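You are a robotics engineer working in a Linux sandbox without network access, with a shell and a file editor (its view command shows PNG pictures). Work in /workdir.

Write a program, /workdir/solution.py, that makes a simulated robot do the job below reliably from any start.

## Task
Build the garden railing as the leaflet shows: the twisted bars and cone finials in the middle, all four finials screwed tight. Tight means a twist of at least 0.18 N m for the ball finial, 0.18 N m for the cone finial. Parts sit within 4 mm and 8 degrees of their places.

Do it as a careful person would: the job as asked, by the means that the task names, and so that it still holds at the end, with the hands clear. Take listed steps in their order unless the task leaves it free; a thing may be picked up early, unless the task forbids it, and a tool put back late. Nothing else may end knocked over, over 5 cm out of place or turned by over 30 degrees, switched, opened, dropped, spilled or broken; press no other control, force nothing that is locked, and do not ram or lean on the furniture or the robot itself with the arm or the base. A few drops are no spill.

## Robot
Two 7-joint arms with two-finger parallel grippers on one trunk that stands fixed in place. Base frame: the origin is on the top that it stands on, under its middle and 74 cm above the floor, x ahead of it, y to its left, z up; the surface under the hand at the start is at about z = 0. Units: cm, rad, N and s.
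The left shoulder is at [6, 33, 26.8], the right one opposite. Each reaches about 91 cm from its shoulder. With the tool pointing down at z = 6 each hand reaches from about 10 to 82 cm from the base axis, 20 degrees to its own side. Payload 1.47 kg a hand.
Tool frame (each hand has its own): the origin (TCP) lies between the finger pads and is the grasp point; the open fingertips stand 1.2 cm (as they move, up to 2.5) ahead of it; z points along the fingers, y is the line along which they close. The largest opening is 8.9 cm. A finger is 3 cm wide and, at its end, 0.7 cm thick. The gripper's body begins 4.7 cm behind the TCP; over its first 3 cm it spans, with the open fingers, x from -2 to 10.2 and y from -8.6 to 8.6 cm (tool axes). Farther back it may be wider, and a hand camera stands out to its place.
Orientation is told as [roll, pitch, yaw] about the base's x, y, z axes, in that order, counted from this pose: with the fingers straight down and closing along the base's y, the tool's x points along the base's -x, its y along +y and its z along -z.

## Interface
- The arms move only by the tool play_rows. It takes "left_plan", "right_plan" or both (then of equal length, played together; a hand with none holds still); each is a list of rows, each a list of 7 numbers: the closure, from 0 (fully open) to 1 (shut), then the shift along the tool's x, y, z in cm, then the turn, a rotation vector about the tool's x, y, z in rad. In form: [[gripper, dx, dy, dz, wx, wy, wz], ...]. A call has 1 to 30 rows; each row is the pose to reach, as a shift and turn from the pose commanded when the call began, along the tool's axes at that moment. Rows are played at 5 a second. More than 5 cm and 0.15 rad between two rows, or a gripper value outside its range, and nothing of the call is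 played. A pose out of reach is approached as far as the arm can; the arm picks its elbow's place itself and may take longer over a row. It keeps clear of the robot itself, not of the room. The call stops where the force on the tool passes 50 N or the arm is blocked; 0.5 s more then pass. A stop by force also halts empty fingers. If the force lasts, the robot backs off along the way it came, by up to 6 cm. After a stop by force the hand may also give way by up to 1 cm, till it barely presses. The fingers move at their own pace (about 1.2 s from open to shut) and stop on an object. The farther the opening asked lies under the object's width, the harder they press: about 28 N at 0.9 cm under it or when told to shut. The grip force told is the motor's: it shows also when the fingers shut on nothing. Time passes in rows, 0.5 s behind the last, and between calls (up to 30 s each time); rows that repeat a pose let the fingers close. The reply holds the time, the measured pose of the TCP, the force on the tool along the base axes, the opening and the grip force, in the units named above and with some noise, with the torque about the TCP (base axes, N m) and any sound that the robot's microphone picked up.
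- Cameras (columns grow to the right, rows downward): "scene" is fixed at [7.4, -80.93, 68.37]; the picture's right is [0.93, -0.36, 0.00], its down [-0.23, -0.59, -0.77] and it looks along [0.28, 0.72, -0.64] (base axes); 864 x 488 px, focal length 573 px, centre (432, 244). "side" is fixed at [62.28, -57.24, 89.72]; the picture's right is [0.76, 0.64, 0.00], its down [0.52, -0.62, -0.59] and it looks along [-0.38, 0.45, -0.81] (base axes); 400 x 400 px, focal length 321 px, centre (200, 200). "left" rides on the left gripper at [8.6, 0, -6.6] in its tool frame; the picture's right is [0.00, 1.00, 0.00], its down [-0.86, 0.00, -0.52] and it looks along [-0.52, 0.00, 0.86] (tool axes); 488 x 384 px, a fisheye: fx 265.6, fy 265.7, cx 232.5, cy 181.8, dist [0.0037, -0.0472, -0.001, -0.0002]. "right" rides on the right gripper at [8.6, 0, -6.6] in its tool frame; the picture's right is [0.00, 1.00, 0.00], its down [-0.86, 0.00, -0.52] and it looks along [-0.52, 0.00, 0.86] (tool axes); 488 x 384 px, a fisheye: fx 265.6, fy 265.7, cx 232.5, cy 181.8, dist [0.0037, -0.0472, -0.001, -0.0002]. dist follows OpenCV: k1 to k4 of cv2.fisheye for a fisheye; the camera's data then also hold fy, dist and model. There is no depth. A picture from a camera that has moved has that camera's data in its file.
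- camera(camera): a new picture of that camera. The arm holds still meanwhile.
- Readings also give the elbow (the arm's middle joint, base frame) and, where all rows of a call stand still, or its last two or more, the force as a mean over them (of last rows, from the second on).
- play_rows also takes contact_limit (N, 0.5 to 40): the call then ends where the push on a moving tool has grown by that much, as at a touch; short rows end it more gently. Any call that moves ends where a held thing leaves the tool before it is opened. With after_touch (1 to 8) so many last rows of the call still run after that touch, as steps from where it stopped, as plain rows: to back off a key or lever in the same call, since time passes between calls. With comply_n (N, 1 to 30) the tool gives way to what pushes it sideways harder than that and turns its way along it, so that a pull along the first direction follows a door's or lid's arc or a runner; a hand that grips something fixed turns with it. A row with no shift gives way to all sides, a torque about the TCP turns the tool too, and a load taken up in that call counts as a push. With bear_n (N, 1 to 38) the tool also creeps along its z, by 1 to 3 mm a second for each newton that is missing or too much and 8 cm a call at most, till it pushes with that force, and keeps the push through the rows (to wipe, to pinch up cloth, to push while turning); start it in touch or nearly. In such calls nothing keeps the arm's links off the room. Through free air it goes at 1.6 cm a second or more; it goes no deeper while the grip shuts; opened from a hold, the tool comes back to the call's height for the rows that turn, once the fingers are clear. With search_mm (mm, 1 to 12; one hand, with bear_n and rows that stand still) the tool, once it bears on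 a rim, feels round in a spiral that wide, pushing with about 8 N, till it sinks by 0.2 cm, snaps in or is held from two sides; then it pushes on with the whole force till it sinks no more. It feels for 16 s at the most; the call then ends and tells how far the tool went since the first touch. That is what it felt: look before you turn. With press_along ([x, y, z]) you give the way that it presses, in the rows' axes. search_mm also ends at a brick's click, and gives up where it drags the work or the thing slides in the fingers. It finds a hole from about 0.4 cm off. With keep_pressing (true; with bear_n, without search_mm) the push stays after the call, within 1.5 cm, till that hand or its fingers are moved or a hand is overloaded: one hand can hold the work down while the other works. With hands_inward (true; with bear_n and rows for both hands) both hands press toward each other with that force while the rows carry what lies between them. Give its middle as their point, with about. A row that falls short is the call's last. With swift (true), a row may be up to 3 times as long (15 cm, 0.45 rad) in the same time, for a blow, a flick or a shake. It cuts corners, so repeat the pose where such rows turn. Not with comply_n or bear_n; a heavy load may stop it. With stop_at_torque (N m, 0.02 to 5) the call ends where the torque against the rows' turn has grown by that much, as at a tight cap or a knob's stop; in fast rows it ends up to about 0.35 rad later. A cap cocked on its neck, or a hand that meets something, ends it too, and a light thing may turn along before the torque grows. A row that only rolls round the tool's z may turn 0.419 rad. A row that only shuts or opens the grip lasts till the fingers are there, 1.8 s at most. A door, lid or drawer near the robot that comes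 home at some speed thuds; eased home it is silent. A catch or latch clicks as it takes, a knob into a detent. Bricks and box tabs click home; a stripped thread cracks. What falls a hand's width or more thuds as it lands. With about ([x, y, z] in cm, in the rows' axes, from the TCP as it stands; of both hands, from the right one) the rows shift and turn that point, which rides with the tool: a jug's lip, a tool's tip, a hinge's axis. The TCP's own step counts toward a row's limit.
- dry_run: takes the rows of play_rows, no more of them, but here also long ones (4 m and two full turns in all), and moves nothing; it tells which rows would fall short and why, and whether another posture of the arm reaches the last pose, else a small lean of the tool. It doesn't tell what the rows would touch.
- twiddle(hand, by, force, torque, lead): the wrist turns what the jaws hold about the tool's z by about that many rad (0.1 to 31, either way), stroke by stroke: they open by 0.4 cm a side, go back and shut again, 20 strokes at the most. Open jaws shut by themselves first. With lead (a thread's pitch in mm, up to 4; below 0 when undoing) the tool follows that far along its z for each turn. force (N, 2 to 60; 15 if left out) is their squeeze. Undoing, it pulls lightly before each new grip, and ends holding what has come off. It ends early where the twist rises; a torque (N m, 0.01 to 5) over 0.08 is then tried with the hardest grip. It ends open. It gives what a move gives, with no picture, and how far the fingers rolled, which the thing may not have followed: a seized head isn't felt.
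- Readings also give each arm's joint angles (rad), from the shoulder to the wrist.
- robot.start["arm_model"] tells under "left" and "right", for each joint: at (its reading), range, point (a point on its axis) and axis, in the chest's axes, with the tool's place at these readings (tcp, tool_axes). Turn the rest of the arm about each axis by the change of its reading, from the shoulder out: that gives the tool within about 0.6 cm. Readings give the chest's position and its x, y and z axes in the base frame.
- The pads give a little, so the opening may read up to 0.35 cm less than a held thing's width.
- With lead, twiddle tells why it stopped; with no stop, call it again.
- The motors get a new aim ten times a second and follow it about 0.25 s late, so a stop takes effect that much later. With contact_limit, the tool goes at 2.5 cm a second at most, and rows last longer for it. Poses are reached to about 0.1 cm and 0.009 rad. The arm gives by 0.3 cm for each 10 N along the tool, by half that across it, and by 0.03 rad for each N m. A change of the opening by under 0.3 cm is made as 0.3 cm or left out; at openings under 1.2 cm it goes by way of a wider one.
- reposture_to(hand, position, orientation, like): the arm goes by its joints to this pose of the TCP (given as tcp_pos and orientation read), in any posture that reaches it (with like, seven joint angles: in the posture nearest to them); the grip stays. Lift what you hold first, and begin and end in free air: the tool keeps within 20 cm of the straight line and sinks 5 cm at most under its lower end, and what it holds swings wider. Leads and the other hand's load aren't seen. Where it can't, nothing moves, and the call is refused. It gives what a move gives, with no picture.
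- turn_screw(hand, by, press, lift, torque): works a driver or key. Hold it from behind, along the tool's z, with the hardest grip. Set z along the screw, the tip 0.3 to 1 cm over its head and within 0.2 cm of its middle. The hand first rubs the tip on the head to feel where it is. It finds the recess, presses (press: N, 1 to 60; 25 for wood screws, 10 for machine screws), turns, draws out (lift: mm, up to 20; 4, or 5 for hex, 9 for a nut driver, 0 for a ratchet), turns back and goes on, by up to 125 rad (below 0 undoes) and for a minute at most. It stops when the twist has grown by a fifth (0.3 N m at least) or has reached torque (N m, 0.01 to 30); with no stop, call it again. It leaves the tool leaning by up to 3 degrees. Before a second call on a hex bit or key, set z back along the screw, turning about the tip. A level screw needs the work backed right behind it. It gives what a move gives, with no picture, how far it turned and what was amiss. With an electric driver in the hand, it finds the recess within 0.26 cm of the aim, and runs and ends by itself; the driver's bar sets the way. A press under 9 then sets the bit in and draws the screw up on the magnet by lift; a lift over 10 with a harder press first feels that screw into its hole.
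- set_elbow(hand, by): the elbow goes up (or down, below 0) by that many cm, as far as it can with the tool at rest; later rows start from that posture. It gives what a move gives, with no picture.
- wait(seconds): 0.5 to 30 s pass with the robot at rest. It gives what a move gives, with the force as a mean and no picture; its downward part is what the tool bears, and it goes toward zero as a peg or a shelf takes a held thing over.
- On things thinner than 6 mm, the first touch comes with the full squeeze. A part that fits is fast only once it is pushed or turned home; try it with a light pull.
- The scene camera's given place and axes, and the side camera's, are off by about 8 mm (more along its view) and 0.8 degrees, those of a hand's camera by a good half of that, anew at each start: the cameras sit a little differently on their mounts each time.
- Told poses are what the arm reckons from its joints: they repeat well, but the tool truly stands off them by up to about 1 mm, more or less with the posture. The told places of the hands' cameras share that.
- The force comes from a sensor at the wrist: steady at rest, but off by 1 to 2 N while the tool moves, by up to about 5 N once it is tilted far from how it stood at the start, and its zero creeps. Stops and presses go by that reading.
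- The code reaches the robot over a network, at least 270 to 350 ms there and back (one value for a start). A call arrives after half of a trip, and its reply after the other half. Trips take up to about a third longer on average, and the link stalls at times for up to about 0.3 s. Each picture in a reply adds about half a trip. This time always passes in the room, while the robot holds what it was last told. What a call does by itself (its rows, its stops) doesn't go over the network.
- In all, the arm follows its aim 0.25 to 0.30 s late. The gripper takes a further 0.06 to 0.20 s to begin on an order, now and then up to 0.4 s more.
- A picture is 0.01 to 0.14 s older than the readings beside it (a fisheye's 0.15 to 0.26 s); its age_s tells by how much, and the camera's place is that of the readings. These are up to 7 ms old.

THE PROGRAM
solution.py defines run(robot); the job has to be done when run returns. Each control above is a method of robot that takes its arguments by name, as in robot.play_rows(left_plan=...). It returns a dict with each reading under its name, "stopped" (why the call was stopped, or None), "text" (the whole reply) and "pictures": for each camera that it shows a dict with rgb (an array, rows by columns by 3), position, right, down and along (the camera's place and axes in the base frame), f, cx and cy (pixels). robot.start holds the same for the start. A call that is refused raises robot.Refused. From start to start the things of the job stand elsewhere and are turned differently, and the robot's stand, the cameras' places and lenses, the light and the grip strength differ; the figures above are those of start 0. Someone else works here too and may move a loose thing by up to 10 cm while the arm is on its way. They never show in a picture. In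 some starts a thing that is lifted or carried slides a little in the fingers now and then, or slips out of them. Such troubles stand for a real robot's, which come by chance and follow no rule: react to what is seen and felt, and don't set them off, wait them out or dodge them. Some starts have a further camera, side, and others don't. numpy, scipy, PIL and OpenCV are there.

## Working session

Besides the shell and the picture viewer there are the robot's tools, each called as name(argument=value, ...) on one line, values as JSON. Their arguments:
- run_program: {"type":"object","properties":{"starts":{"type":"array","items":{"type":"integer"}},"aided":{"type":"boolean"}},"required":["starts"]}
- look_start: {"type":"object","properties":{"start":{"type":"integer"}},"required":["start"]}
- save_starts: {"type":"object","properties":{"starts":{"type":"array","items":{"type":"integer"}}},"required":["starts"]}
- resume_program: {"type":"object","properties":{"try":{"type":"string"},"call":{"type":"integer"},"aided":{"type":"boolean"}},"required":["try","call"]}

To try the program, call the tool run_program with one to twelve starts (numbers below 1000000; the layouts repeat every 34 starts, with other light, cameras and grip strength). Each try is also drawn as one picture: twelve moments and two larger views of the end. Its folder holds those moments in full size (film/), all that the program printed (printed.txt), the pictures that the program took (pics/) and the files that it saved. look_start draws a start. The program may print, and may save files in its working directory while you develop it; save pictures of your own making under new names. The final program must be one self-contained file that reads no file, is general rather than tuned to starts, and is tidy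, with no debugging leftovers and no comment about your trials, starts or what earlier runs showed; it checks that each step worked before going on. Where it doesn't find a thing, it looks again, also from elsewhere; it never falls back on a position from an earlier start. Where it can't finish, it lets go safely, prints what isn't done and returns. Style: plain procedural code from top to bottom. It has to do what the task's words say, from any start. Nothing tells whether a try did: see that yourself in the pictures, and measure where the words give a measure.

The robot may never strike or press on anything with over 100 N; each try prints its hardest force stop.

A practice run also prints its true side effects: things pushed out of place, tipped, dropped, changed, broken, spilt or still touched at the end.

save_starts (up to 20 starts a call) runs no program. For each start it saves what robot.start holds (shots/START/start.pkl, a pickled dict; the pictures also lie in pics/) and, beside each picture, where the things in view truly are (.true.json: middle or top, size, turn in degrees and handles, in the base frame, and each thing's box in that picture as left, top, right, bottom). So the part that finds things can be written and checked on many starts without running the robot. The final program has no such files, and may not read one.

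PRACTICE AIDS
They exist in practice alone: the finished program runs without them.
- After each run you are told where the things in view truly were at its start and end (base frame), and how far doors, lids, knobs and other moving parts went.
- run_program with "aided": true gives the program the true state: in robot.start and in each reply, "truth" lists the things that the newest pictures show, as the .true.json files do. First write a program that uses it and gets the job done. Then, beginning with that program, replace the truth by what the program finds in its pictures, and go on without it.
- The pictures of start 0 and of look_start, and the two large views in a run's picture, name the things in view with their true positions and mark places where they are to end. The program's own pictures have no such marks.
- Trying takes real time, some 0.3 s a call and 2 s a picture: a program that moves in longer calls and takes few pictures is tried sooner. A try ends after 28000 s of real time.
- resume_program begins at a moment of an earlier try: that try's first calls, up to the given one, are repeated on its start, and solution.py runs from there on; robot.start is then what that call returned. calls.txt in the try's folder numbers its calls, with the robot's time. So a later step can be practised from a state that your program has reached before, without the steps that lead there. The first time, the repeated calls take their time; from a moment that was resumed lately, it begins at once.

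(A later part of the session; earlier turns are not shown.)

```bash
cd /workdir && sed -n 470,900p dev/p5_steps.py
```

```text
def measure_held(hold, views):
    """Fits the part's pose in the fingers anew: how it has swung, and how it has slid unless that has been felt."""
    kind, gauged, base = hold["kind"], hold.get("gauged", False), hold["held"]
    views = [without(view, drawn(besides())) for view in views]
    if kind in PROFILES:
        base = hold["gripped"] @ pose(UP * gauged * (inverse(hold["gripped"]) @ base)[2, 3])
    about, back = base @ pose((0, 0, hold["height"])), pose((0, 0, -hold["height"]))

    def best(starts, across, depth, pitch):
        fits = []
        for slid, swung in starts:
            start = nudged(about, (0, 0, -slid, 0, swung, 0))
            x, quality = fit(lambda x: [(view, view["tool"] @ nudged(start, x) @ back) for view in views],
                             SHAPES["bar end" if kind in BARS else kind],
                             (across, max(across, 0.1), depth, 0.01, pitch, 0.01 if kind in RAILS else 1e-4))
            fits.append((quality - 0.01 * slid - min(0.3 * abs(swung), 0.09), x + (0, 0, -slid, 0, swung, 0), nudged(start, x) @ back))
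        debug("held", kind, len(starts), *[np.round(v, 2) for v in max(fits, key=lambda entry: entry[0])[:2]])
        return max(fits, key=lambda entry: entry[0])

    if kind not in BARS:
        swings, across = ((0, 0.15, -0.15), 0.3) if kind in RAILS else ((0, 0.3, -0.3)[:1 + 2 * (kind in FINIALS)], 0.01)
        quality, x, held = best([(0, swung) for swung in swings], across, 0.3, 0.05)
        if abs(x[2]) < (0.4 if kind in RAILS else 0.25) or gauged:
            swung = kind in RAILS or abs(x[4]) > 0.1
            quality, x, held = best([(0, x[4] * swung)], 0.3 if kind in RAILS else 0.03, 1e-4, 0.05 if swung else 0.003)
    elif gap_now(hold["hand"]) < 1.0 and not gauged:
        quality, x, held = best([(slid, 0) for slid in (0, 1.5, 3, 4.5)], 0.1, 1.0, 0.003)
    else:
        quality, x, held = best([(0, swung) for swung in (0, 0.05, -0.05, 0.12, -0.12)], 0.1, 1e-4, 0.05)
        if quality < 0.65:
            quality, x, held = best([(0, swung) for swung in np.arange(-1.19, 0.6, 0.07)], 0.1, 1e-4, 0.05)
    if quality > 0.25:
        hold["held"] = held
    if kind in FINIALS:
        if apart(hold["held"], hold["gripped"])[1] > 0.14:
            raise Astray(f"the {NAMES[kind]} has swung in the fingers")
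        hold["held"] = pose(hold["held"][:3, 3], hold["gripped"][:3, :3])


def measure_seat(hold, views, x):
    """Fits the railing anew, and returns the frame of the foot as it is best taken for this seat."""
    kind = hold["kind"]
    views = [without(view, [(SHAPES[kind], view["tool"] @ hold["held"])]) for view in views]
    if not find_railing(views):
        raise Astray("the railing is not where it was")
    if kind in BARS:
        return fit_pose([without(view, drawn(besides(S["foot"]))) for view in views], SHAPES["foot"], foot(),
                        (0.2, 0.2, 0, 0, 0, 0.02), (3, 2, 2))[0]
    if kind in FINIALS:
        top = joined([(SHAPES[thing["kind"]], thing["seat"]) for thing in built() if thing["kind"] not in BARS])
        found, quality = fit_pose(views, top, foot(), (0.15, 0.15, 0, 0, 0, 0.01), (3, 2, 2))
        debug("top", (inverse(foot()) @ found)[:2, 3], round(quality, 2))
        return found
    shifts = []
    for place in (-4, 4) if kind in RAILS else (x,):
        pin = foot() @ pose((place, 0, SOCKET_FLOOR))
        found, quality = fit_pose(views, SHAPES["pin"], pin, (0.15, 0.15, 0, 0, 0, 0), (4, 3, 2, 2))
        debug("pin", (inverse(pin) @ found)[:2, 3], round(quality, 2))
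        shifts += [found[:3, 3] - pin[:3, 3]] * (quality > 0.4)
    return shifted(foot(), np.mean(shifts, 0)) if shifts else foot()


def sight(hold, x, spin):
    """Looks at the held part and its seat from two sides. Returns the seat."""
    hand, kind, views = hold["hand"], hold["kind"], []
    for spot in sightings(foot() @ flat_pose(x, 0, hover_z(kind), spin) @ inverse(hold["held"]), kind):
        if slide(hand, spot, contact_limit=6):
            lift(hold, held_height(hold) + 2)
        pause()
        views.append(look(hand))
    check_hold()
    measure_held(hold, views)
    return measure_seat(hold, views, x) @ flat_pose(x, 0, SEAT_Z[kind], spin)


def come_over(hold, seat, entry):
    """Brings the held part's foot down to just over the rim of a seat. Returns whether it touched something before.

    A ball finial comes down a little farther in, and only then moves over: its foot is as wide as the scroll leaves room.
    """
    hand, steps = hold["hand"], [(seat, 0.9, 0.2), (seat, 0.3, 0.1)]
    if hold["kind"] == "ball":
        inside = shifted(seat, 0.3 * inward(seat))
        steps = [(inside, 1.3, 0.3), (inside, 0.2, 0.1), (seat, 0.2, 0.06)]
    slide(hand, raised(steps[0][0], max(held_height(hold), entry + 1.3) - seat[2, 3]) @ inverse(hold["held"]))
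    for frame, height, step in steps:
        if shift_to(hold, frame[:2, 3], entry + height, step):
            return True
    debug("over", (inverse(seat) @ held_pose(hold))[:2, 3])
    return False


def inward(seat):
    """The direction along the railing from a seat toward the middle."""
    return foot()[:3, 0] * np.sign(foot()[:3, 0] @ (foot() - seat)[:3, 3])


def gauge(hold, seat):
    """Touches the rim of the seat with the part, a little off its middle, to learn how low the part is in the fingers."""
    hand, entry = hold["hand"], entry_z(hold["kind"])
    across = S["aim"][hand][:3, 1]
    aside = across * np.copysign(0.9 if hold["kind"] in BARS else 0.6, across @ (foot() - seat)[:3, 3])
    if come_over(hold, shifted(seat, aside), entry):
        lift(hold, held_height(hold) + 0.5)
    if lower(hold, min(held_height(hold) - 1.0, entry - 0.6), 0.06, 2):
        slid = held_height(hold) - entry
        debug("gauge", round(slid, 2), reading(hand, "contact_force"))
        hold.update(held=shifted(hold["held"], -slid * tool_now(hand)[2, :3]), gauged=True)
    lift(hold, hover_z(hold["kind"]))


def press(hold, rolls=(0, 0, 0), **how):
    """Bears down on the held part while it is turned about its axis by these angles."""
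    hand, part = hold["hand"], S["aim"][hold["hand"]] @ hold["held"]
    play(hand, [part @ flat_pose(0, 0, 0, roll) @ inverse(hold["held"]) for roll in rolls],
         bear_n=5, press_along=[float(v) for v in -S["aim"][hand][2, :3]], **how)
    say(f"press {held_height(hold):.2f}", hand)
    check_hold()


def entered(hold, entry):
    return held_height(hold) < entry - (0.11 if hold["kind"] in FINIALS else 0.45)


def try_in(hold, seat, entry):
    """Lowers the held part from over its seat till it touches. Returns whether it got as low as the rim."""
    if not come_over(hold, seat, entry):
        lower(hold, entry - 0.8, 0.06 if hold["kind"] in FINIALS else 0.08)
    if hold["kind"] in BARS and entry - 0.45 < held_height(hold) < entry - 0.1:
        lower(hold, entry - 0.8, limit=5)
    tr(hold["kind"], seat[:3, 3])
    say(f"in {held_height(hold) - entry:.2f}", hold["hand"])
    return held_height(hold) < entry + 0.2


def hop_in(hold, seat, entry):
    """Sets the part lightly on one spot after another, the likeliest first, till it goes in."""
    spots = np.stack(np.meshgrid(*[np.linspace(-0.4, 0.4, 33)] * 2), -1)
    chance = sum(weight * np.exp(-0.5 * (spots ** 2).sum(2) / spread ** 2) for weight, spread in ((1, 0.07), (0.06, 0.16)))
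    turns = np.array([1, -1, 0, 1, -1, 0, 1, -1]) * 0.007 * (hold["kind"] in RAILS)
    for angle in turns[:8 if hold["kind"] in BARS else 5]:
        if entered(hold, entry):
            return
        chance[abs(spots - (inverse(seat) @ held_pose(hold))[:2, 3]).max(2) < 0.06] *= 0.4 if angle else 0.1
        aim = spots[np.unravel_index(cv2.blur(chance, (5, 5)).argmax(), chance.shape)]
        chance[abs(spots - aim).max(2) < 0.06] *= 0.6
        lift(hold, entry + 1.3)
        debug("hop", aim)
        if not try_in(hold, seat @ flat_pose(*aim, 0, angle), entry):
            return


def sits_right(hold):
    """Whether a part that went lower than the rim did so by going in, rather than by swinging in the fingers."""
    if hold["kind"] in RAILS:
        seen = dict(hold, gauged=True)
        pause()
        measure_held(seen, [look(hold["hand"])])
        return apart(seen["held"], hold["held"])[1] < 0.04
    return hold["kind"] not in FINIALS or held_height(hold) > THREAD_START - 0.25


def enter(hold, seat, entry):
    """Lowers the held part over the rim of its seat, feeling for the way in if need be. Returns whether it went in."""
    if try_in(hold, seat, entry):
        if hold["kind"] in PROFILES and not entered(hold, entry):
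            press(hold, search_mm=3)
        hop_in(hold, seat, entry)
    return entered(hold, entry) and sits_right(hold)


def push_home(hold):
    """Lowers a part that has entered its seat as far as it goes. Returns whether it has come to rest on something."""
    kind = hold["kind"]
    wiggle = {"rolls": np.array([1, 0, -1, 0, 1, 0, -1, 0]) * (0.01 if kind in RAILS else 0.1)}
    for help_it in (wiggle if kind in RAILS else {"search_mm": 2}, wiggle, None):
        touched = lower(hold, SEAT_Z[kind] - 0.7, 0.2, 5)
        say(f"down {held_height(hold) - SEAT_Z[kind]:.2f}", hold["hand"])
        if not touched or held_height(hold) < SEAT_Z[kind] + 0.4 or not help_it:
            return touched
        press(hold, **help_it)


def run_down(hand, kind, axis):
    """Spins a finial that sits on its pin till it begins to resist."""
    yaw, height = heading(-tool_now(hand)[:2, 0]), TURNING_TIPS[kind] + tip_ahead(GRIPS[kind][1])
    label("screw")
    for _ in range(9):
        reply = keep(S["robot"].twiddle(hand=hand, by=6.2, force=15, lead=0.1))
        S["aim"][hand], S["closure"][hand], S["hold"] = tool_now(hand), 1 - gap_now(hand) / OPEN, None
        say("twiddle", hand)
        if reply["stopped"]:
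            return
        slide(hand, tool_pose((*axis, height + 0.3), yaw), step=0.2, contact_limit=6)
        slide(hand, raised(S["aim"][hand], height - tool_now(hand)[2, 3]), step=0.1, contact_limit=6)


def leave_seat(hand, width):
    set_gap(hand, width + 1.6)
    S["hold"] = None
    slide(hand, raised(S["aim"][hand], max(PIN_TOP + 9.5 - S["aim"][hand][2, 3], 0)))


def straddle(thing, x, tips, offset, yaws, stroke):
    """Brings a hand's open fingers down round a finial on its pin, shifted by offset toward the middle of the railing.

    Returns the hand and the tool poses at the two ends of a stroke, or None.
    """
    width, seat, options = GRIPS[thing["kind"]][1], foot() @ pose((x, 0, 0)), []
    for yaw in yaws:
        tool = tool_pose(seat[:3, 3] + offset * inward(seat) + (tips + tip_ahead(width)) * UP, heading(foot()[:3, 0]) + yaw)
        ends = [seat @ flat_pose(0, 0, 0, angle) @ inverse(seat) @ tool for angle in (stroke, -stroke)]
        options.append({"path": [raised(tool, 7), tool, *ends], "cost": 0})
    for hand in (S["busy"], other(S["busy"])):
        ranked = choose(hand, options, width + 1.6, skip=[thing], alone=True)
        if roomy(ranked):
            employ(hand)
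            set_gap(hand, width + 1.6)
            option = go(ranked)
            if option and not slide(hand, option["path"][1], step=0.4, contact_limit=5):
                slide(hand, raised(S["aim"][hand], option["path"][1][2, 3] - tool_now(hand)[2, 3]), step=0.1, contact_limit=5)
                return hand, option["path"][2:]
            leave_seat(hand, width)
    return None


def tighten(thing, x):
    """Turns a finial in short, slow strokes with the hardest grip.

    Returns whether it has resisted the full twist twice, or None if the fingers find no finial there.
    """
    kind, width, stops = thing["kind"], GRIPS[thing["kind"]][1], 0
    hand, ends = straddle(thing, x, TIGHTENING_TIPS[kind], 0.6, spins(2), 0.3) or (None, None)
    if hand is None:
        return False
    label("tighten")
    for _ in range(8):
        slide(hand, ends[0], contact_limit=6)
        if set_gap(hand, 0) < 1.0:
            leave_seat(hand, width)
            return None
        stopped = play(hand, [between(*ends, share) for share in np.arange(1, 31) / 30], stop_at_torque=TWIST)
        say(f"stroke {apart(ends[0], tool_now(hand))[1]:.2f}", hand)
        set_gap(hand, width + 1.0)
        stops += "torque grew" in (stopped or "")
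        if stops == 2:
            break
    leave_seat(hand, width)
    return stops == 2


def fasten(thing, x):
    """Makes a finial tight, spinning it farther on as long as it is not down. Returns the same as tighten."""
    kind = thing["kind"]
    for _ in range(3):
        tight = thing["pose"][2, 3] < SEAT_Z[kind] + 0.35 and tighten(thing, x)
        if tight or tight is None:
            return tight
        hand, _ = straddle(thing, x, TURNING_TIPS[kind], 0, spins(4), 0.9) or (None, None)
        if hand:
            run_down(hand, kind, apply(foot(), (x, 0, 0))[:2])
            leave_seat(hand, GRIPS[kind][1])
        thing["pose"] = foot() @ pose((x, 0, SEAT_Z[kind]))
    return False


def inspect(kind, x):
    """Looks at a seat from the side. Returns the pose of the part that is there, or None."""
    model, best = SHAPES[kind], (None, 0.36)
    if kind in BARS:
        model = dict(model, points=np.maximum(model["points"], (-1, -1, 9)))
    label("check " + kind)
    yaws = sorted(heading(foot()[:3, 1]) + np.array([0, 0.5, -0.5, np.pi, np.pi + 0.5, np.pi - 0.5]),
                  key=lambda yaw: abs(wrap(yaw - heading(-S["aim"][S["busy"]][:2, 0]))))
    for first in (0, 3):
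        for view in view_at(apply(foot(), (x, 0, 18)), (22, 27, 33), np.roll(yaws, first), (-0.3, 0)):
            best = max([best, *seat_fits(view, kind, model, x)], key=lambda entry: entry[1])
        tr(kind, apply(foot(), (x, 0, SEAT_Z[kind])))
        if best[0] is not None:
            break
    return best[0]


def seat_fits(view, kind, model, x):
    """Poses and merits of a part that is in its seat, or stuck above it."""
    fit_railing([without(view, [(SHAPES[kind], foot() @ pose((x, 0, SEAT_Z[kind])))])], foot())
    fits = []
    for rise in (0, 0.7, 1.4, 2.1, 2.8, 3.5):
        frame, quality = fit_pose([view], model, foot() @ pose((x, 0, SEAT_Z[kind] + rise)),
                                  (0.05, 0.05, 0.3, 0, 0.02 * (kind in RAILS), 0), (4, 3, 2, 2))
        fits.append((frame, quality - 0.1 * (rise > 0)))
    debug("check", kind, [(round(frame[2, 3] - SEAT_Z[kind], 2), round(quality, 2)) for frame, quality in fits])
    return fits


def bring_in(hold, x, option):
    """Measures the held part and its seat, and brings the one into the other."""
    kind = hold["kind"]
    for attempt in range(5):
        railing, held = foot(), hold["held"]
        seat = sight(hold, x, option["spin"])
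        if apart(railing, foot())[0] > 1.5 or apart(held, hold["held"])[1] > 0.2:
            option = carry(hold, seatings(kind, hold["held"], x))
            continue
        if not hold.get("gauged") and (attempt or kind in BARS + FINIALS):
            gauge(hold, seat)
            seat = sight(hold, x, option["spin"])
        seat = seat @ flat_pose(0, 0, 0, (0, 0, 0.1, -0.1, 0)[attempt] * (kind in BARS))
        if enter(hold, seat, entry_z(kind)) and (kind in FINIALS or push_home(hold)):
            return
        hold["gauged"] = False
        lift(hold, hover_z(kind))
    blame(option)
    raise Astray(f"the {NAMES[kind]} does not go in")


def put(hold, x):
    """Carries the held part into its seat and lets go. Returns whether it was felt to be home."""
    hand, kind = hold["hand"], hold["kind"]
    label("put " + kind)
    option = carry(hold, seatings(kind, hold["held"], x))
    try:
        bring_in(hold, x, option)
        home = abs(held_height(hold) - SEAT_Z[kind]) < 0.45
        if kind in FINIALS:
            run_down(hand, kind, held_pose(hold)[:2, 3])
    except Astray:
        if gap_now(hand) > EMPTY:
            raise
        home = False
    leave_seat(hand, hold["width"])
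    hold["thing"]["pose"] = foot() @ pose((x, 0, SEAT_Z[kind]))
    return home


def confirm(thing, x, home):
    """Checks a part that was put in its seat, and counts it as built if it is right. Returns whether it is."""
    kind, found = thing["kind"], inspect(thing["kind"], x)
    if kind in FINIALS:
        thing["pose"] = thing["pose"] if found is None else found
        home = tighten(thing, x) if found is None else fasten(thing, x)
        found = None if home is None else inspect(kind, x)
    if found is None:
        print(f"The {NAMES[kind]} does not show in its seat; looking for it on the table.")
        forget(thing)
        survey(kind)
        forget(*[each for each in loose(kind) if home and apart(each["pose"], thing["pose"])[0] < 1.5])
        if not (home and missing(kind)):
            return False
        found = thing["pose"]
        S["things"].append(thing)
    thing["pose"] = found
    thing.pop("stowed", None)
    if abs(found[2, 3] - SEAT_Z[kind]) < (0.6 if home else 0.3) and (home or kind not in FINIALS):
        thing["seat"] = flat_pose(x, 0, SEAT_Z[kind], 0)
        move_foot(foot())
    elif kind in FINIALS:
        raise Stuck(f"the {NAMES[kind]} does not get tight")
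    return "seat" in thing


# ---------------------------------------------------------------- the job

def build_in(kind, x):
    """Does one step of the leaflet, looking the table over again whenever something has gone astray."""
    stale = False
    for _ in range(20):
        thing = None
        try:
            if stale or not loose(kind):
                survey(kind)
                stale = False
            if not loose(kind):
                raise Stuck(f"no loose {NAMES[kind]} is found")
            for S["leeway"] in (0.0, 1.0):
                thing, plan = plan_step(kind, x)
                if plan:
                    break
            if plan is None:
                debug("PLAN drag", kind, thing["pose"][:3, 3], round(lean(thing["pose"]), 2))
                drag(thing)
                continue
            debug("PLAN", kind, x, plan["hand"], round(plan["score"], 1), round(plan["cost"], 1), "stop" * ("places" in plan), "rough" * ("rough" in plan), thing["pose"][:3, 3], round(lean(thing["pose"]), 2))
            hold, S["leeway"] = take(thing, plan), 0.0
            if hold and "places" in hold:
                set_down(hold)
            elif hold and confirm(thing, x, put(hold, x)):
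                return
        except (Astray, S["robot"].Refused) as trouble:
            print(f"{trouble}; looking again")
            debug("ASTRAY", trouble)
            dev_count()
            give_back()
            forget(thing)
            stale = True
    raise Stuck(f"the {NAMES[kind]} cannot be fitted")


def get_bearings():
    for _ in range(3):
        try:
            return first_survey()
        except Astray as trouble:
            print(f"{trouble}; looking again")
    raise Stuck("the foot rail is not found")


def run(robot):
    robot = Spy(robot)
    S.clear()
    S.update(robot=robot, reply=robot.start, arm={}, things=[], room=[], failed=[], doubts=[], hold=None, leeway=0.0, busy="left", dice=np.random.default_rng(0),
             mount={hand: np.zeros(6) for hand in HANDS}, parked=dict.fromkeys(HANDS, False), closure=dict.fromkeys(HANDS, 0.0))
    S["aim"] = {hand: tool_now(hand) for hand in HANDS}
    load_arms(robot.start)
    todo = list(STEPS)
    try:
        get_bearings()
        while todo:
            build_in(*todo[0])
            del todo[0]
        print("The railing is built and all four finials are tight.")
    except Stuck as trouble:
        give_back()
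        print(f"Stopped: {trouble}. Not done: {', '.join(NAMES[kind] for kind, _ in todo)}.")
    finally:
        dev_save()
    for hand in (S["busy"], other(S["busy"])):
        park(hand)
```

```bash
cd /workdir && cat dev/p3_vision.py
```

```text
# ---------------------------------------------------------------- pictures and outline fits

def make_view(picture, hand=None):
    left, _, right = np.linalg.svd(np.array([picture["right"], picture["down"], picture["along"]], float).T)
    view = {key: np.asarray(picture[key]).tolist() for key in ("f", "fy", "cx", "cy", "dist") if key in picture}
    view.update(hand=hand, told=pose(picture["position"], left @ right))
    view["eye"] = view["told"]
    view["image"] = cv2.GaussianBlur(np.float32(picture["rgb"]), (0, 0), 0.6)
    view["free"] = np.ones(view["image"].shape[:2], np.uint8)
    if hand:
        view.update(tool=tool_now(hand), gap=gap_now(hand), joints={each: joints_now(each) for each in HANDS})
        remount(view)
    return view


def remount(view):
    """Applies the hand's camera correction and masks the gripper and the dark corners of the lens."""
    view["eye"] = nudged(view["told"], S["mount"][view["hand"]])
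    rows, columns = np.indices(view["free"].shape)
    lit = np.hypot(columns - view["cx"], rows - view["cy"]) < 0.96 * view["f"]
    gripper = [(shape([*finger_solids(view["gap"]), PALM]), view["tool"])]
    view["free"] = np.uint8(lit & ~covered(view, gripper, 5 if S["mount"][view["hand"]].any() else 31))


def look(hand):
    return make_view(S["robot"].camera(camera=hand)["pictures"][hand], hand)


def project(view, points):
    local = (points - view["eye"][:3, 3]) @ view["eye"][:3, :3]
    if "dist" in view:
        radius = np.maximum(np.hypot(local[..., 0], local[..., 1]), 1e-9)
        angle = np.arctan2(radius, local[..., 2])
        square, k = np.minimum(angle, 1.2) ** 2, view["dist"]
        scale = angle * (1 + square * (k[0] + square * (k[1] + square * (k[2] + square * k[3])))) / radius
    else:
        scale = 1 / np.maximum(local[..., 2], 1e-3)
    return np.stack([view["f"] * local[..., 0] * scale + view["cx"],
                     view.get("fy", view["f"]) * local[..., 1] * scale + view["cy"]], -1)


def rays(view, pixels):
    plane = (np.asarray(pixels, float) - (view["cx"], view["cy"])) / (view["f"], view.get("fy", view["f"]))
    radius = np.maximum(np.linalg.norm(plane, axis=-1), 1e-9)
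    angle = np.arctan(radius)
    if "dist" in view:
        k = view["dist"]
        for _ in range(8):
            square = np.minimum(angle, 1.2) ** 2
            angle = radius / (1 + square * (k[0] + square * (k[1] + square * (k[2] + square * k[3]))))
    local = np.concatenate([plane * (np.sin(angle) / radius)[..., None], np.cos(angle)[..., None]], -1)
    return local @ view["eye"][:3, :3].T


def sample(image, pixels):
    pixels = np.float32(np.clip(pixels, -1e4, 1e4))
    return cv2.remap(image, pixels[..., 0], pixels[..., 1], cv2.INTER_LINEAR, borderMode=cv2.BORDER_CONSTANT)


def hull(view, points, index):
    """The corners of a convex solid that make its outline, in order."""
    out = points[index] - view["eye"][:3, 3]
    ahead = out.mean(0) / norm(out.mean(0))
    if (out @ ahead).min() < 0.2 or ahead @ view["eye"][:3, 2] < 0.05:
        return None
    right = np.cross(view["eye"][:3, 1], ahead)
    flat = np.stack([out @ right, out @ np.cross(ahead, right)], 1) / (out @ ahead)[:, None]
    return index[cv2.convexHull(np.float32(flat * 1000), returnPoints=False).ravel()]


def silhouette(view, points, model, zoom=1, hulls=None):
    mask = np.zeros(np.array(view["free"].shape) * zoom, np.uint8)
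    shares = np.linspace(0, 1, 7)[None, :-1, None]
    for corners in hulls or [hull(view, points, index) for index in model["solids"]]:
        if corners is not None:
            line = points[corners][:, None] * (1 - shares) + points[np.roll(corners, -1)][:, None] * shares
            polygon = np.clip((project(view, line.reshape(-1, 3)) + 0.5) * zoom - 0.5, -1e4, 1e4)
            cv2.fillPoly(mask, [np.int32(np.round(polygon * 16))], 1, cv2.LINE_8, 4)
    return mask


def covered(view, parts, margin=5):
    """The picture's pixels on or next to the given (shape, pose) pairs."""
    mask = np.zeros_like(view["free"])
    for model, frame in parts:
        mask |= silhouette(view, apply(frame, model["points"]), model)
    return cv2.dilate(mask, np.ones((margin, margin), np.uint8)) > 0


def without(view, parts):
    return dict(view, free=np.uint8((view["free"] > 0) & ~covered(view, parts)))


def stations(view, points, loop, step):
    """Evenly spaced places round a loop of corners: (corner, next corner, share, pixel, outward normal)."""
    after = np.roll(loop, -1)
    lengths = np.clip(np.linalg.norm(project(view, points[loop]) - project(view, points[after]), axis=1), 1e-6, 600)
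    ends = np.r_[0, np.cumsum(lengths)]
    marks = np.arange(step / 2, ends[-1], step)
    k = np.searchsorted(ends, marks) - 1
    first, second, share = loop[k], after[k], ((marks - ends[k]) / lengths[k])[:, None]
    places = points[first] + (points[second] - points[first]) * share
    pixels = project(view, places)
    tangent = project(view, places + (points[second] - points[first]) * 1e-3) - pixels
    return first, second, share, pixels, tangent[:, ::-1] * (1, -1) / np.maximum(np.hypot(*tangent.T), 1e-12)[:, None]


def within(polygon, pixels, margin):
    return np.array([cv2.pointPolygonTest(polygon, tuple(map(float, pixel)), True) > margin for pixel in pixels], bool)


def outline(view, points, model, step=2.5):
    """Stations on the visible outline and hole rims, each with the colour that rises outward across its edge."""
    hulls = [hull(view, points, index) for index in model["solids"]]
    pieces = [stations(view, points, corners, step) for corners in hulls if corners is not None]
    if not sum(len(piece[0]) for piece in pieces):
        return None
    marks = [np.concatenate(column) for column in zip(*pieces)]
    outside = marks[3][:, None] + marks[4][:, None] * np.array([[1.2], [3.0]])
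    seen = sample(silhouette(view, points, model, 2, hulls), outside * 2 + 0.5).max(1) == 0
    pieces = [(*marks, model["colours"][marks[0]] * seen[:, None])]
    for rim, lower in model["holes"]:
        mouth = np.float32(project(view, points[rim]))
        if cv2.contourArea(mouth, True) > -8:
            continue
        marks, sign = stations(view, points, rim[::-1], step * 0.6), 1
        if lower is not None:
            sign = np.where(within(np.float32(project(view, points[lower])), marks[3], 0), -1, 1)[:, None]
            below = stations(view, points, lower[::-1], step * 0.6)
            pieces.append((*below, -model["colours"][below[0]] * within(mouth, below[3], 1)[:, None]))
        pieces.append((*marks, model["colours"][marks[0]] * sign))
    marks = [np.concatenate(column) for column in zip(*pieces)]
    seen = marks[5].any(1) & (sample(view["free"], marks[3][:, None] + marks[4][:, None] * np.array([[-2.0], [3.0]])).min(1) > 0)
    return [column[seen] for column in marks] if seen.any() else None


def edge_offsets(view, pixels, normal, colours, reach):
    """How far along each normal the picture's edge lies, and how clear it is (0 to 1)."""
    offsets = np.arange(-reach - 2, reach + 2.01, 0.5)
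    profile = sample(view["image"], pixels[:, None] + normal[:, None] * offsets[:, None])
    warmth = (profile[..., 0] - profile[..., 2]) / (profile[..., 0] + profile[..., 2] + 12)
    warmer = np.clip((warmth[:, 6:] - warmth[:, :-6]) / 0.08, 0, 1)
    rise, offsets = profile[:, 4:-2] - profile[:, 2:-4], offsets[3:-3]
    slope = np.einsum("nkc,nc->nk", rise, colours[:, :3]) + np.linalg.norm(rise, axis=2) * (colours[:, 3:4] + colours[:, 4:] * warmer)
    peaks = (slope[:, 1:-1] >= slope[:, 2:]) & (slope[:, 1:-1] >= slope[:, :-2])
    score = slope[:, 1:-1] * np.exp(-0.5 * (offsets[1:-1] / reach) ** 2) * peaks
    k, rows = score.argmax(1) + 1, np.arange(len(score))
    before, peak, after = slope[rows, k - 1], slope[rows, k], slope[rows, k + 1]
    fine = np.clip(0.5 * (before - after) / np.minimum(before - 2 * peak + after, -1e-6), -1, 1)
    return offsets[k] + 0.5 * fine, np.clip(peak / 10, 0, 1) * (score.max(1) > 2.5)


def fit(arrange, model, spread, reaches=(8, 5, 3, 2, 2)):
    """Finds the numbers x for which arrange(x), a list of (view, pose of the model), matches the pictures' edges.

    spread says how far each number may be from zero. The outline may show wider or narrower by the model's swell.
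    Returns x and the share of the outline that lies on edges.
    """
    spread = np.r_[spread, model.get("swell", 1e-5)]
    x, quality = np.zeros(len(spread)), 0.0
    for reach in reaches:
        found = []
        for k, (view, frame) in enumerate(arrange(x[:-1])):
            marks = outline(view, apply(frame, model["points"]), model)
            if marks:
                first, second, share, pixels, normal, colours = marks
                offset, weight = edge_offsets(view, pixels, normal, colours, reach)
                own = model["points"][first] * (1 - share) + model["points"][second] * share
                found.append((k, own, normal, (pixels * normal).sum(1) + offset, first <= model["solids"][-1][-1], weight))
        if sum(len(entry[1]) for entry in found) < 8:
            return x[:-1], 0.0

        def misses(numbers):
            scene = arrange(numbers[:-1])
            return np.concatenate([(project(scene[k][0], apply(scene[k][1], own)) * normal).sum(1) + numbers[-1] * outer - edge
                                   for k, own, normal, edge, outer, _ in found])

        clear, miss = np.concatenate([entry[5] for entry in found]), misses(x)
        jacobian = np.stack([(misses(x + unit * 1e-4) - miss) / 1e-4 for unit in np.eye(len(x))], 1)
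        step = np.zeros(len(x))
        for width in (reach, reach / 2, reach / 3, reach / 4, reach / 4):
            weight = clear / (1 + ((miss + jacobian @ step) / width) ** 2) ** 2
            step = -np.linalg.solve(jacobian.T @ (jacobian * weight[:, None]) + np.diag(spread ** -2),
                                    jacobian.T @ (weight * miss) + x / spread ** 2)
        x += step
        quality = float(np.mean((abs(miss + jacobian @ step) < 0.9) & (clear > 0)))
    return x[:-1], quality


def fit_pose(views, model, guess, spread, reaches=(8, 5, 3, 2, 2), about=None):
    """Fits a thing that stands still; spread is along and round the axes of the pose about (its own, if left out)."""
    about = guess if about is None else about
    own = inverse(about) @ guess
    x, quality = fit(lambda x: [(view, nudged(about, x) @ own) for view in views], model, np.maximum(spread, 1e-5), reaches)
    return nudged(about, x) @ own, quality


def facing(point, distance, yaw, pitch=0.0, roll=0.0, right=0.0, down=-0.1):
    """The tool pose from which the camera sees the point at this distance and at this place in its picture."""
    tool = tool_pose((0, 0, 0), yaw, pitch, roll)
    eye = tool @ LENS
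    direction = eye[:3, :3] @ (np.tan(right), np.tan(down), 1)
    return shifted(tool, point - direction / norm(direction) * distance - eye[:3, 3])
```

```bash
cd /workdir && sed -n 1,390p dev/p4_find.py
```

```text
# ---------------------------------------------------------------- the things on the table

def foot():
    return S["foot"]["pose"]


def of_kind(*kinds):
    return [thing for thing in S["things"] if thing["kind"] in kinds]


def built():
    return [thing for thing in S["things"] if "seat" in thing]


def loose(*kinds):
    return [thing for thing in of_kind(*kinds) if "seat" not in thing]


def besides(*things):
    """All things that have a place, but for these."""
    return [thing for thing in S["things"] if thing["pose"] is not None and not any(thing is left_out for left_out in things)]


def forget(*things):
    S["things"] = besides(*things)


def missing(kind):
    return COUNTS[kind] - len(of_kind(kind))


def lying(frame):
    return lean(frame) > 0.9


def middle_of(kind, frame):
    return apply(frame, (0, 0, MIDDLES[kind]))


def drawn(things):
    return [(SHAPES[thing["kind"]], thing["pose"]) for thing in things if thing["kind"] not in ("block", "rest")]


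def railing_shape():
    return joined([(SHAPES["foot"], np.eye(4))] + [(SHAPES[thing["kind"]], thing["seat"]) for thing in built()])


def move_foot(frame):
    S["foot"]["pose"] = frame
    for thing in built():
        thing["pose"] = frame @ thing["seat"]


# ---------------------------------------------------------------- finding things in the pictures

CELL, CORNER = 0.5, np.array([-15.0, -90.0])
CELLS = CORNER + CELL * np.stack(np.indices((230, 330)), -1)
TINTS = ("iron", "copper", "brass", "wood", "paper", "light")
TINT_OF = {"knuckle": "copper", **dict.fromkeys(FINIALS, "brass"), **dict.fromkeys(BARS + RAILS, "iron")}
LEVELS = np.arange(0.6, 16)  # heights at which long parts are looked for
REST_TOP = 1.2
PERCHES = (2.3, 3.9, 5.5, 17.0, 20.8)  # heights of a round part that rests on another thing
TEMPLATES = {  # (tint, height, patch, weight) in the thing's own frame
    "foot": [("iron", 2.6, rectangle(15.5, 1.2), 0.5),
             *[("iron", 1.3, rectangle(1.1, 1.4, x, y), 0.125) for x in (-14, 14) for y in (-3.9, 3.9)],
             *[("iron", 1.3, rectangle(10.5, 0.7, 0, y), -0.4) for y in (-4, 4)],
             *[("iron", 1.3, rectangle(0.6, 4, x), -0.1) for x in (-17.8, 17.8)]],
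    "block": [*[("light", 4, rectangle(10, 0.7, 0, y), 0.7) for y in (-2.7, 2.7)],
              *[("light", 4, rectangle(0.5, 3.2, x), 0.3) for x in (-9.6, 9.6)],
              *[("light", 4, rectangle(10, 0.5, 0, y), -0.7) for y in (-4.7, 4.7)],
              *[("light", 4, rectangle(0.5, 3.2, x), -0.3) for x in (-11.5, 11.5)],
              ("wood", 4, rectangle(12, 5), 0.5), *[("iron", 9, rectangle(0.5, 0.5, x), 0.15) for x in BLOCK_X]],
    "leaflet": [("paper", 1.3, rectangle(20, 0.4, 0, -8.1), 0.4), ("wood", 0, rectangle(20, 0.6, 0, -10.9), 0.3),
                *[("paper", z, rectangle(0.5, 1.2, x, 0.7 * z - 9.5), 0.1) for z in (4, 9, 20) for x in (-20.2, 20.2)],
                *[("paper", z, rectangle(0.5, 1.2, x, 0.7 * z - 9.5), -0.1) for z in (4, 9, 20) for x in (-22.2, 22.2)]],
}
POSTURES = {"knuckle": (0, 1.22, 1.57), "ball": (0, 1.52), "cone": (0, 1.5, 1.76)}  # how far a round part leans at rest


def tints(view):
    """How much (0 to 255) each pixel looks like each material, judged against the wood of the table."""
    if "tints" not in view:
        logs = np.log(view["image"] + 6)
        tone = np.stack([logs[..., 1], logs[..., 0] - logs[..., 1], logs[..., 1] - logs[..., 2]], -1)
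        seen = tone[::4, ::4][view["free"][::4, ::4] > 0]
        warmth = seen[:, 1] / 2 + seen[:, 2]
        wood = np.percentile(warmth, 80)
        for _ in range(3):
            near = abs(warmth - wood) < 0.12
            wood = np.median(warmth[near])
        light, red, yellow = np.moveaxis(tone - np.median(seen[near], 0), -1, 0)
        grey, dark = np.clip(-(red / 2 + yellow + 0.08) / 0.17, 0, 1), np.clip(-(light + 0.45) / 0.4, 0, 1)
        copper, brass = np.clip((red - yellow / 4 - 0.07) / 0.12, 0, 1), np.clip((yellow - 1.3 * red - 0.12) / 0.15, 0, 1)
        paper, coloured = grey * np.clip((light + 0.15) / 0.3, 0, 1), np.maximum(copper, brass)
        iron = np.maximum(grey * np.clip((0.35 - light) / 0.3, 0, 1), dark) * (1 - coloured)
        shares = (iron, copper, brass, (1 - grey) * (1 - coloured), paper, np.clip(light / 1.2 + 0.5, 0, 1))
        view["tints"] = {tint: np.uint8(255 * share) for tint, share in zip(TINTS, shares)}
    return view["tints"]


def unblocked(view):
    """The view without the robot's own body and, once it is known, the leaflet."""
    balls = [(0, 0, 4, 5), (-3, 0, 10, 6), *[(-6, 0, z, 5) for z in range(16, 70, 7)]]
    for hand in HANDS:
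        points, axes, tools = chain(hand, view["joints"][hand][None])
        centres, radii = link_spheres(points, axes)
        balls += [(*shoulder(hand)[:2], z, 5.8) for z in range(3, 34, 4)] + list(np.column_stack([centres[0], radii]))
        if hand != view["hand"]:
            balls += [(*apply(tools[0], (2, 0, z)), 8.5) for z in (-2, -10, -20)]
    balls = np.array(balls)
    out = balls[:, :3] - view["eye"][:3, 3]
    limits = np.sqrt(np.maximum((out ** 2).sum(1) - balls[:, 3] ** 2, 0))
    sight = rays(view, np.stack(np.indices(view["free"].shape)[::-1], -1)[2::4, 2::4])
    hidden = cv2.resize(np.uint8((sight @ out.T > limits).any(-1)), view["free"].shape[::-1], interpolation=cv2.INTER_NEAREST)
    tints(view)
    return without(dict(view, free=view["free"] & (1 - hidden)), drawn(of_kind("leaflet")))


def over_table(view):
    """The view without what lies beyond the table's edges."""
    sight = rays(view, np.stack(np.indices(view["free"].shape)[::-1], -1)[2::4, 2::4])
    spots = view["eye"][:3, 3] + sight * view["eye"][2, 3] / np.maximum(-sight[..., 2:], 0.01)
    inside = cv2.resize(np.uint8(on_table(spots, 1)), view["free"].shape[::-1], interpolation=cv2.INTER_NEAREST)
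    return dict(view, free=view["free"] & inside)


def charter(views):
    """Returns chart(tint, height): the tint on a level plane, as the mean of the views, in cells."""
    charts = {}

    def chart(tint, height):
        if (tint, height) not in charts:
            points = np.float32(np.dstack([CELLS, np.full(CELLS.shape[:2], height)]))
            layer = "wood" if tint == "seen" else tint
            seen = total = 0
            for view in views:
                eye = np.float32(view["eye"])
                pixels, out = project(dict(view, eye=eye), points), points - eye[:3, 3]
                weight = sample(view["free"], pixels) * (1600 / np.einsum("...k,...k", out, out))
                seen, total = seen + weight, total + weight * sample(tints(view)[layer], pixels)
            total = 1.2 * (total / 255 - seen / 2) if tint == "light" else total / 255
            charts["seen", height], charts[layer, height] = seen, total / (seen + 0.1)
        return charts[tint, height]

    return chart


def patch_mask(polygon, frame, size, corner):
    corners = (apply(frame, level(polygon, 0))[:, 1::-1] - corner[::-1]) / CELL
    fine = cv2.fillPoly(np.zeros(np.array(size) * 3, np.float32), [np.int32(np.round((corners * 3 + 1) * 16))], 1, cv2.LINE_8, 4)
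    return cv2.resize(fine, size[::-1], interpolation=cv2.INTER_AREA)


def match(chart, template, turns=np.pi, count=60):
    """The level pose on the table at which a template fits the charts best, and its score."""
    reach = int(max(np.hypot(*np.array(patch).T).max() for _, _, patch, _ in template) / CELL) + 2
    best = (None, -np.inf)
    for yaw in np.arange(count) * turns / count:
        kernels = {}
        for tint, height, patch, weight in template:
            mask = patch_mask(patch, flat_pose(0, 0, 0, yaw), (2 * reach + 1,) * 2, np.full(2, -reach * CELL))
            kernels[tint, height] = kernels.get((tint, height), 0) + mask * weight / mask.sum()
        score = sum(cv2.filter2D(chart(*key), -1, kernel, borderType=cv2.BORDER_CONSTANT) for key, kernel in kernels.items())
        cell = np.unravel_index(np.argmax(np.where(on_table(CELLS), score, -9)), score.shape)
        if score[cell] > best[1]:
            best = (flat_pose(*CELLS[cell], 0, yaw), float(score[cell]))
    return best


def on_table(points, margin=0):
    far, right, left = S["edges"]
    return (abs(points[..., 0] - (far - 10) / 2) < (far + 10) / 2 - margin) & (points[..., 1] > right + margin) & (points[..., 1] < left - margin)


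def table_edges(chart):
    """Where the table ends ahead of the robot, to its right and to its left."""
    seen = np.minimum(chart("seen", 0), 0.3)
    wood, edges = chart("wood", 0) * seen, []
    for axis, band, start, step in ((0, slice(90, 270), 120, 1), (1, slice(40, 160), 110, -1), (1, slice(40, 160), 250, 1)):
        share = np.moveaxis(wood, axis, 0)[:, band].sum(1) / (np.moveaxis(seen, axis, 0)[:, band].sum(1) + 1e-6)
        bare = np.flatnonzero(share[start::step] < 0.4)
        edges.append(CORNER[axis] + CELL * (start + step * (bare[0] if len(bare) else len(share[start::step]))))
    return edges


def nearest_views(views, point, count):
    """The views that show the point best."""
    def badness(view):
        around = point + np.array([(0, 0, 0), (2, 0, 0), (-2, 0, 0), (0, 2, 0), (0, -2, 0)])
        hidden = 1 - sample(view["free"], project(view, around)[None]).mean()
        return norm(view["eye"][:3, 3] - point) * (1 + 4 * hidden)
    return sorted(views, key=badness)[:count]


def views_for(kind, point, views, known):
    """The views that show a part at the point best, without the known things that may hide it or be taken for it."""
    clear = []
    for view in nearest_views(views, point, 6):
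        sight = np.linspace(point, view["eye"][:3, 3], 50)[3:]
        masked = [thing for thing in known if kind not in PROFILES or TINT_OF.get(thing["kind"]) == TINT_OF[kind]
                  or box_distance(boxes_of(thing), sight).min() < 1.2]
        clear.append(without(view, drawn(masked)))
    return nearest_views(clear, point, 4)


def overlap(views, kind, frame):
    """How well a part's silhouettes agree with the pixels of its colour there (intersection over union)."""
    both = either = 1e-6
    for view in views:
        mask = silhouette(view, apply(frame, SHAPES[kind]["points"]), SHAPES[kind])
        x, y, width, height = cv2.boundingRect(mask)
        rim = int(0.8 * view["f"] / norm(view["eye"][:3, 3] - middle_of(kind, frame))) + 1
        window = np.s_[max(y - rim, 0):y + height + rim, max(x - rim, 0):x + width + rim]
        mask, tint = mask[window], tints(view)[TINT_OF[kind]][window] / 255
        free = view["free"][window] * cv2.dilate(mask, np.ones((2 * rim + 1,) * 2, np.uint8))
        both, either = both + (np.minimum(mask, tint) * free).sum(), either + (np.maximum(mask, tint) * free).sum()
    return both / either


def shown(views, kind, frame):
    """The share of a part's silhouettes that is not masked."""
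    masks = [silhouette(view, apply(frame, SHAPES[kind]["points"]), SHAPES[kind]) for view in views]
    return sum((mask & view["free"]).sum() for mask, view in zip(masks, views)) / (sum(mask.sum() for mask in masks) + 1)


def lowest(kind, frame):
    return apply(frame, SHAPES[kind]["points"])[:, 2].min()


def grounded(kind, frame):
    return raised(frame, -lowest(kind, frame))


def roll_of(frame):
    return np.arctan2(frame[2, 1], frame[2, 2])


def on_face(frame):
    """Whether a rail in this pose lies level on one of its faces, or all but."""
    return abs(frame[2, 0]) < 0.025 and abs(wrap(roll_of(frame), np.pi / 2)) < 0.3


def refit(kind, frame, views, reaches=(8, 5, 3, 2, 2), anyhow=False):
    """Fits a resting thing anew, as it rests or else anyhow. Returns its pose and the quality."""
    model, about = SHAPES[kind], flat_pose(*middle_of(kind, frame), heading(frame[:3, 0]))
    if kind in RAILS and on_face(frame) and not anyhow:
        roll = roll_of(frame) - wrap(roll_of(frame), np.pi / 2)
        frame = about @ pose(axes=turn((roll, 0, 0))) @ pose((0, 0, -MIDDLES[kind]))
        spread = (0.7, 0.7, 0.2, 0, 0, 0.1)
    elif kind in RAILS:
        spread = (0.7, 0.7, 0.7, 0.3, 0.05, 0.1) if anyhow else (0.7, 0.7, 0.2, 0.1, 0.02, 0.1)
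    elif kind in BARS and lean(frame) < 0.3:
        spread = (0.7, 0.7, 0.7 * anyhow, 0.03, 0.03, 0.3 if anyhow else 0.01)
        about = pose(apply(frame, (0, 0, 2)))
        model = dict(model, points=np.maximum(model["points"], (-1, -1, BLOCK_TOP - BLOCK_FLOOR)))
    else:
        about = flat_pose(*middle_of(kind, frame), heading(frame[:3, 2]))
        spread = (0.7, 0.7, 0.5 * anyhow, 0, 0.15 * anyhow, 0.2 * (kind not in PROFILES or lean(frame) > 0.1))
    return fit_pose(views, model, frame, spread, reaches, about)


def bores_shown(views, frame):
    """How dark a knuckle's bore shows in each view that should see it."""
    darkness = []
    for view, (height, side) in product(views, ((KNUCKLE_HIGH, 1), (0, -1))):
        points = apply(frame, level([(0, 0), *circle(0.68, 8)], height))
        sight = view["eye"][:3, 3] - points[0]
        if side * frame[:3, 2] @ sight > 0.3 * norm(sight):
            red = sample(view["image"], project(view, points)[None])[0, :, 0] + 5
            darkness.append(np.clip(1 - red[0] / np.median(red[1:]), -0.2, 0.5))
    return darkness


def likeness(views, kind, frame):
    return overlap(views, kind, frame) + (0.4 * sum(bores_shown(views, frame)) / len(views) if kind == "knuckle" else 0)


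def judged(kind, frame, views, reaches=(5, 3, 2, 2), anyhow=False):
    """Fits a part anew. Returns (score, kind, pose); a part that does not rest flat on the table scores a little less."""
    frame, quality = refit(kind, frame, views, reaches, anyhow)
    if kind in RAILS and anyhow and on_face(frame):
        return judged(kind, frame, views, reaches[-3:])
    if kind in BARS and anyhow and abs(frame[2, 2]) < 0.04 and middle_of(kind, frame)[2] < 1.35:
        frame = flat_pose(*frame[:2, 3], 0, heading(frame[:3, 2])) @ pose(axes=turn((0, np.pi / 2, 0)))
        return judged(kind, grounded(kind, frame), views, reaches)
    share, sunk = 0.7 if kind in PROFILES else 0.4, max(-lowest(kind, frame), 0)
    doubt = anyhow * (0.09 if kind == "straight" else 0.03) + 0.15 * max(sunk - 0.15, 0) + max(0.45 - shown(views, kind, frame), 0)
    return share * likeness(views, kind, frame) + (1 - share) * quality - doubt, kind, raised(frame, sunk)


def best_of(entries, kind=None):
    return max((entry for entry in entries if kind in (None, entry[1])), key=lambda entry: entry[0])


def perched(points):
    """Whether a round part with its middle at these points could rest on or against another thing."""
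    return box_distance(fixtures(loose(*PROFILES)), points) < 1.9


def identify_round(kinds, spot, views):
    """How each of the round parts might lie or stand at the spot. Returns (score, kind, pose) entries."""
    found, anyhow = [], bool(perched(spot[None])[0])
    for kind in kinds:
        for tilt in POSTURES[kind] + (0.6, 2.3)[:anyhow * (1 + (kind in FINIALS))]:
            frames = [flat_pose(*spot, yaw) @ pose(axes=turn((0, tilt, 0))) @ pose((0, 0, -MIDDLES[kind]))
                      for yaw in spins(16 if tilt else 1)]
            frames = [raised(grounded(kind, frame), max(spot[2] - 1.45, 0)) for frame in frames]
            frames.sort(key=lambda frame: -likeness(views, kind, frame))
            for frame in frames[:1] + [frame for frame in frames if frame[:2, 2] @ frames[0][:2, 2] < -0.15][:1]:
                if spot[2] < 2 and tilt in POSTURES[kind]:
                    found.append(judged(kind, frame, views))
                if anyhow:
                    found.append(judged(kind, frame, views, anyhow=True))
    debug("identify", spot, [(kind[0] + str(round(lean(frame), 1)), round(float(score), 2)) for score, kind, frame in sorted(found, key=lambda e: -e[0])[:4]])
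    return found


def long_fits(kinds, middle, along, views):
    """Fits of the bars or rails in all ways in which they might lie or stand along a line."""
    along = along * np.copysign(1, along[2])
    flat, reaches = flat_pose(*middle, heading(along)), (6, 4, 3, 2)
    sloped = flat @ pose(axes=turn((0, -np.arcsin(along[2]), 0)))
    if kinds[0] in RAILS:
        poses = [(kind, pose(axes=turn((roll, 0, 0))) @ pose((0, 0, -0.4)), abs(roll) != 0.7)
                 for kind in kinds for roll in (0, 0.7, -0.7, 1.57, -1.57, 3.14)[:4 if kind == "straight" else 6]]
    else:
        poses = [(kinds[-1], pose(axes=turn((0, end * np.pi / 2, 0))) @ flat_pose(0, 0, -reach, spin), True)
                 for end in (1, -1)[:1 + (along[2] < 0.8)] for reach in (6, 8) for spin in (0, 0.8)[:1 + (along[2] > 0.8)]]
    found = [judged(kind, sloped @ own, views, reaches, True) for kind, own, _ in poses]
    if along[2] < 0.15 and middle[2] < 3.5:
        found += [judged(kind, raised(grounded(kind, flat @ own), height), views, reaches)
                  for kind, own, stable in poses if stable for height in (0, REST_TOP)[:1 + (own[2, 2] > 0.9)]]
    return found


def line_of(kind, frame):
    """The middle and the direction of a rail, or of a bar's dark body."""
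    return (middle_of(kind, frame), frame[:3, 0]) if kind in RAILS else (apply(frame, UP * BAR_BODY / 2), frame[:3, 2])


def identify_long(kinds, line, views, found=()):
    """How each of the bars or rails might lie or stand near the line. Returns entries as above, with those given."""
    found, rails = list(found), kinds[0] in RAILS
    for _ in range(1 if found else 2):
        found += long_fits(kinds, *line, views)
        for kind in kinds:
            frame = best_of(found, kind if rails else None)[2]
            along = line_of(kind, frame)[1]
            settled = on_face(frame) if rails else abs(along[2]) < 0.02
            shift = max(np.arange(-5, 5.1, 0.5), key=lambda shift: overlap(views, kind, shifted(frame, along * shift)))
            found += [judged(kind, shifted(frame, along * by), views, anyhow=not settled) for by in {0, shift}]
        line = line_of(*best_of(found)[1:])
    debug("identify", *line, [(kind[:2] + str(round(lean(frame), 1)), round(float(score), 2)) for score, kind, frame in sorted(found, key=lambda e: -e[0])[:6]])
    return found


def blobs(chart, tint):
    """Places in space where the charts show a round part of this tint, the clearest first."""
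    found = []
    for height in (1.3, *PERCHES):
        allowed = on_table(CELLS, 1) & (height < 2 or perched(np.dstack([CELLS, np.full(CELLS.shape[:2], height)])))
        values = cv2.GaussianBlur(chart(tint, height) * np.minimum(chart("seen", height) + 0.3, 1), (0, 0), 1.2) * allowed
        while values.max() > 0.2 and len(found) < 60:
            spot, strength = CELLS[np.unravel_index(values.argmax(), values.shape)], values.max()
            for _ in range(3):
                weight = np.maximum(values - 0.4 * strength, 0) * (np.linalg.norm(CELLS - spot, axis=2) < 2.6)
                spot = (CELLS * weight[..., None]).sum((0, 1)) / weight.sum()
            found.append((strength - 0.04 * (height > 2), np.r_[spot, height]))
            values[np.linalg.norm(CELLS - spot, axis=2) < 3.0] = 0
    return [spot for _, spot in sorted(found, key=lambda entry: -entry[0])]


def iron_volume(views):
    """How much each cell of the space over the table looks like iron; cells that are not seen get a middling value."""
    chart = charter(views)
    seen = np.stack([chart("seen", height) for height in LEVELS], -1)
    return (np.stack([chart("iron", height) for height in LEVELS], -1) * seen + 0.2) / (seen + 0.7)


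def probe(volume, points):
    """The mean of a volume over each row of points."""
    return map_coordinates(volume, ((points - (*CORNER, LEVELS[0])) / (CELL, CELL, 1)).T, order=1, mode="nearest").mean(0)


def unlikeliness(points):
    """How far rows of points along long parts are from resting: sunk into other things, off the table, or touching nothing."""
    room, low = box_distance(fixtures(of_kind("rest")), points), points[..., 2].min(-1)
    return 0.5 * ((room < 0) | ~on_table(points, 2)).mean(-1) + 0.05 * np.maximum(np.minimum(room.min(-1) - 1.2, low - 1.8), 0)
```

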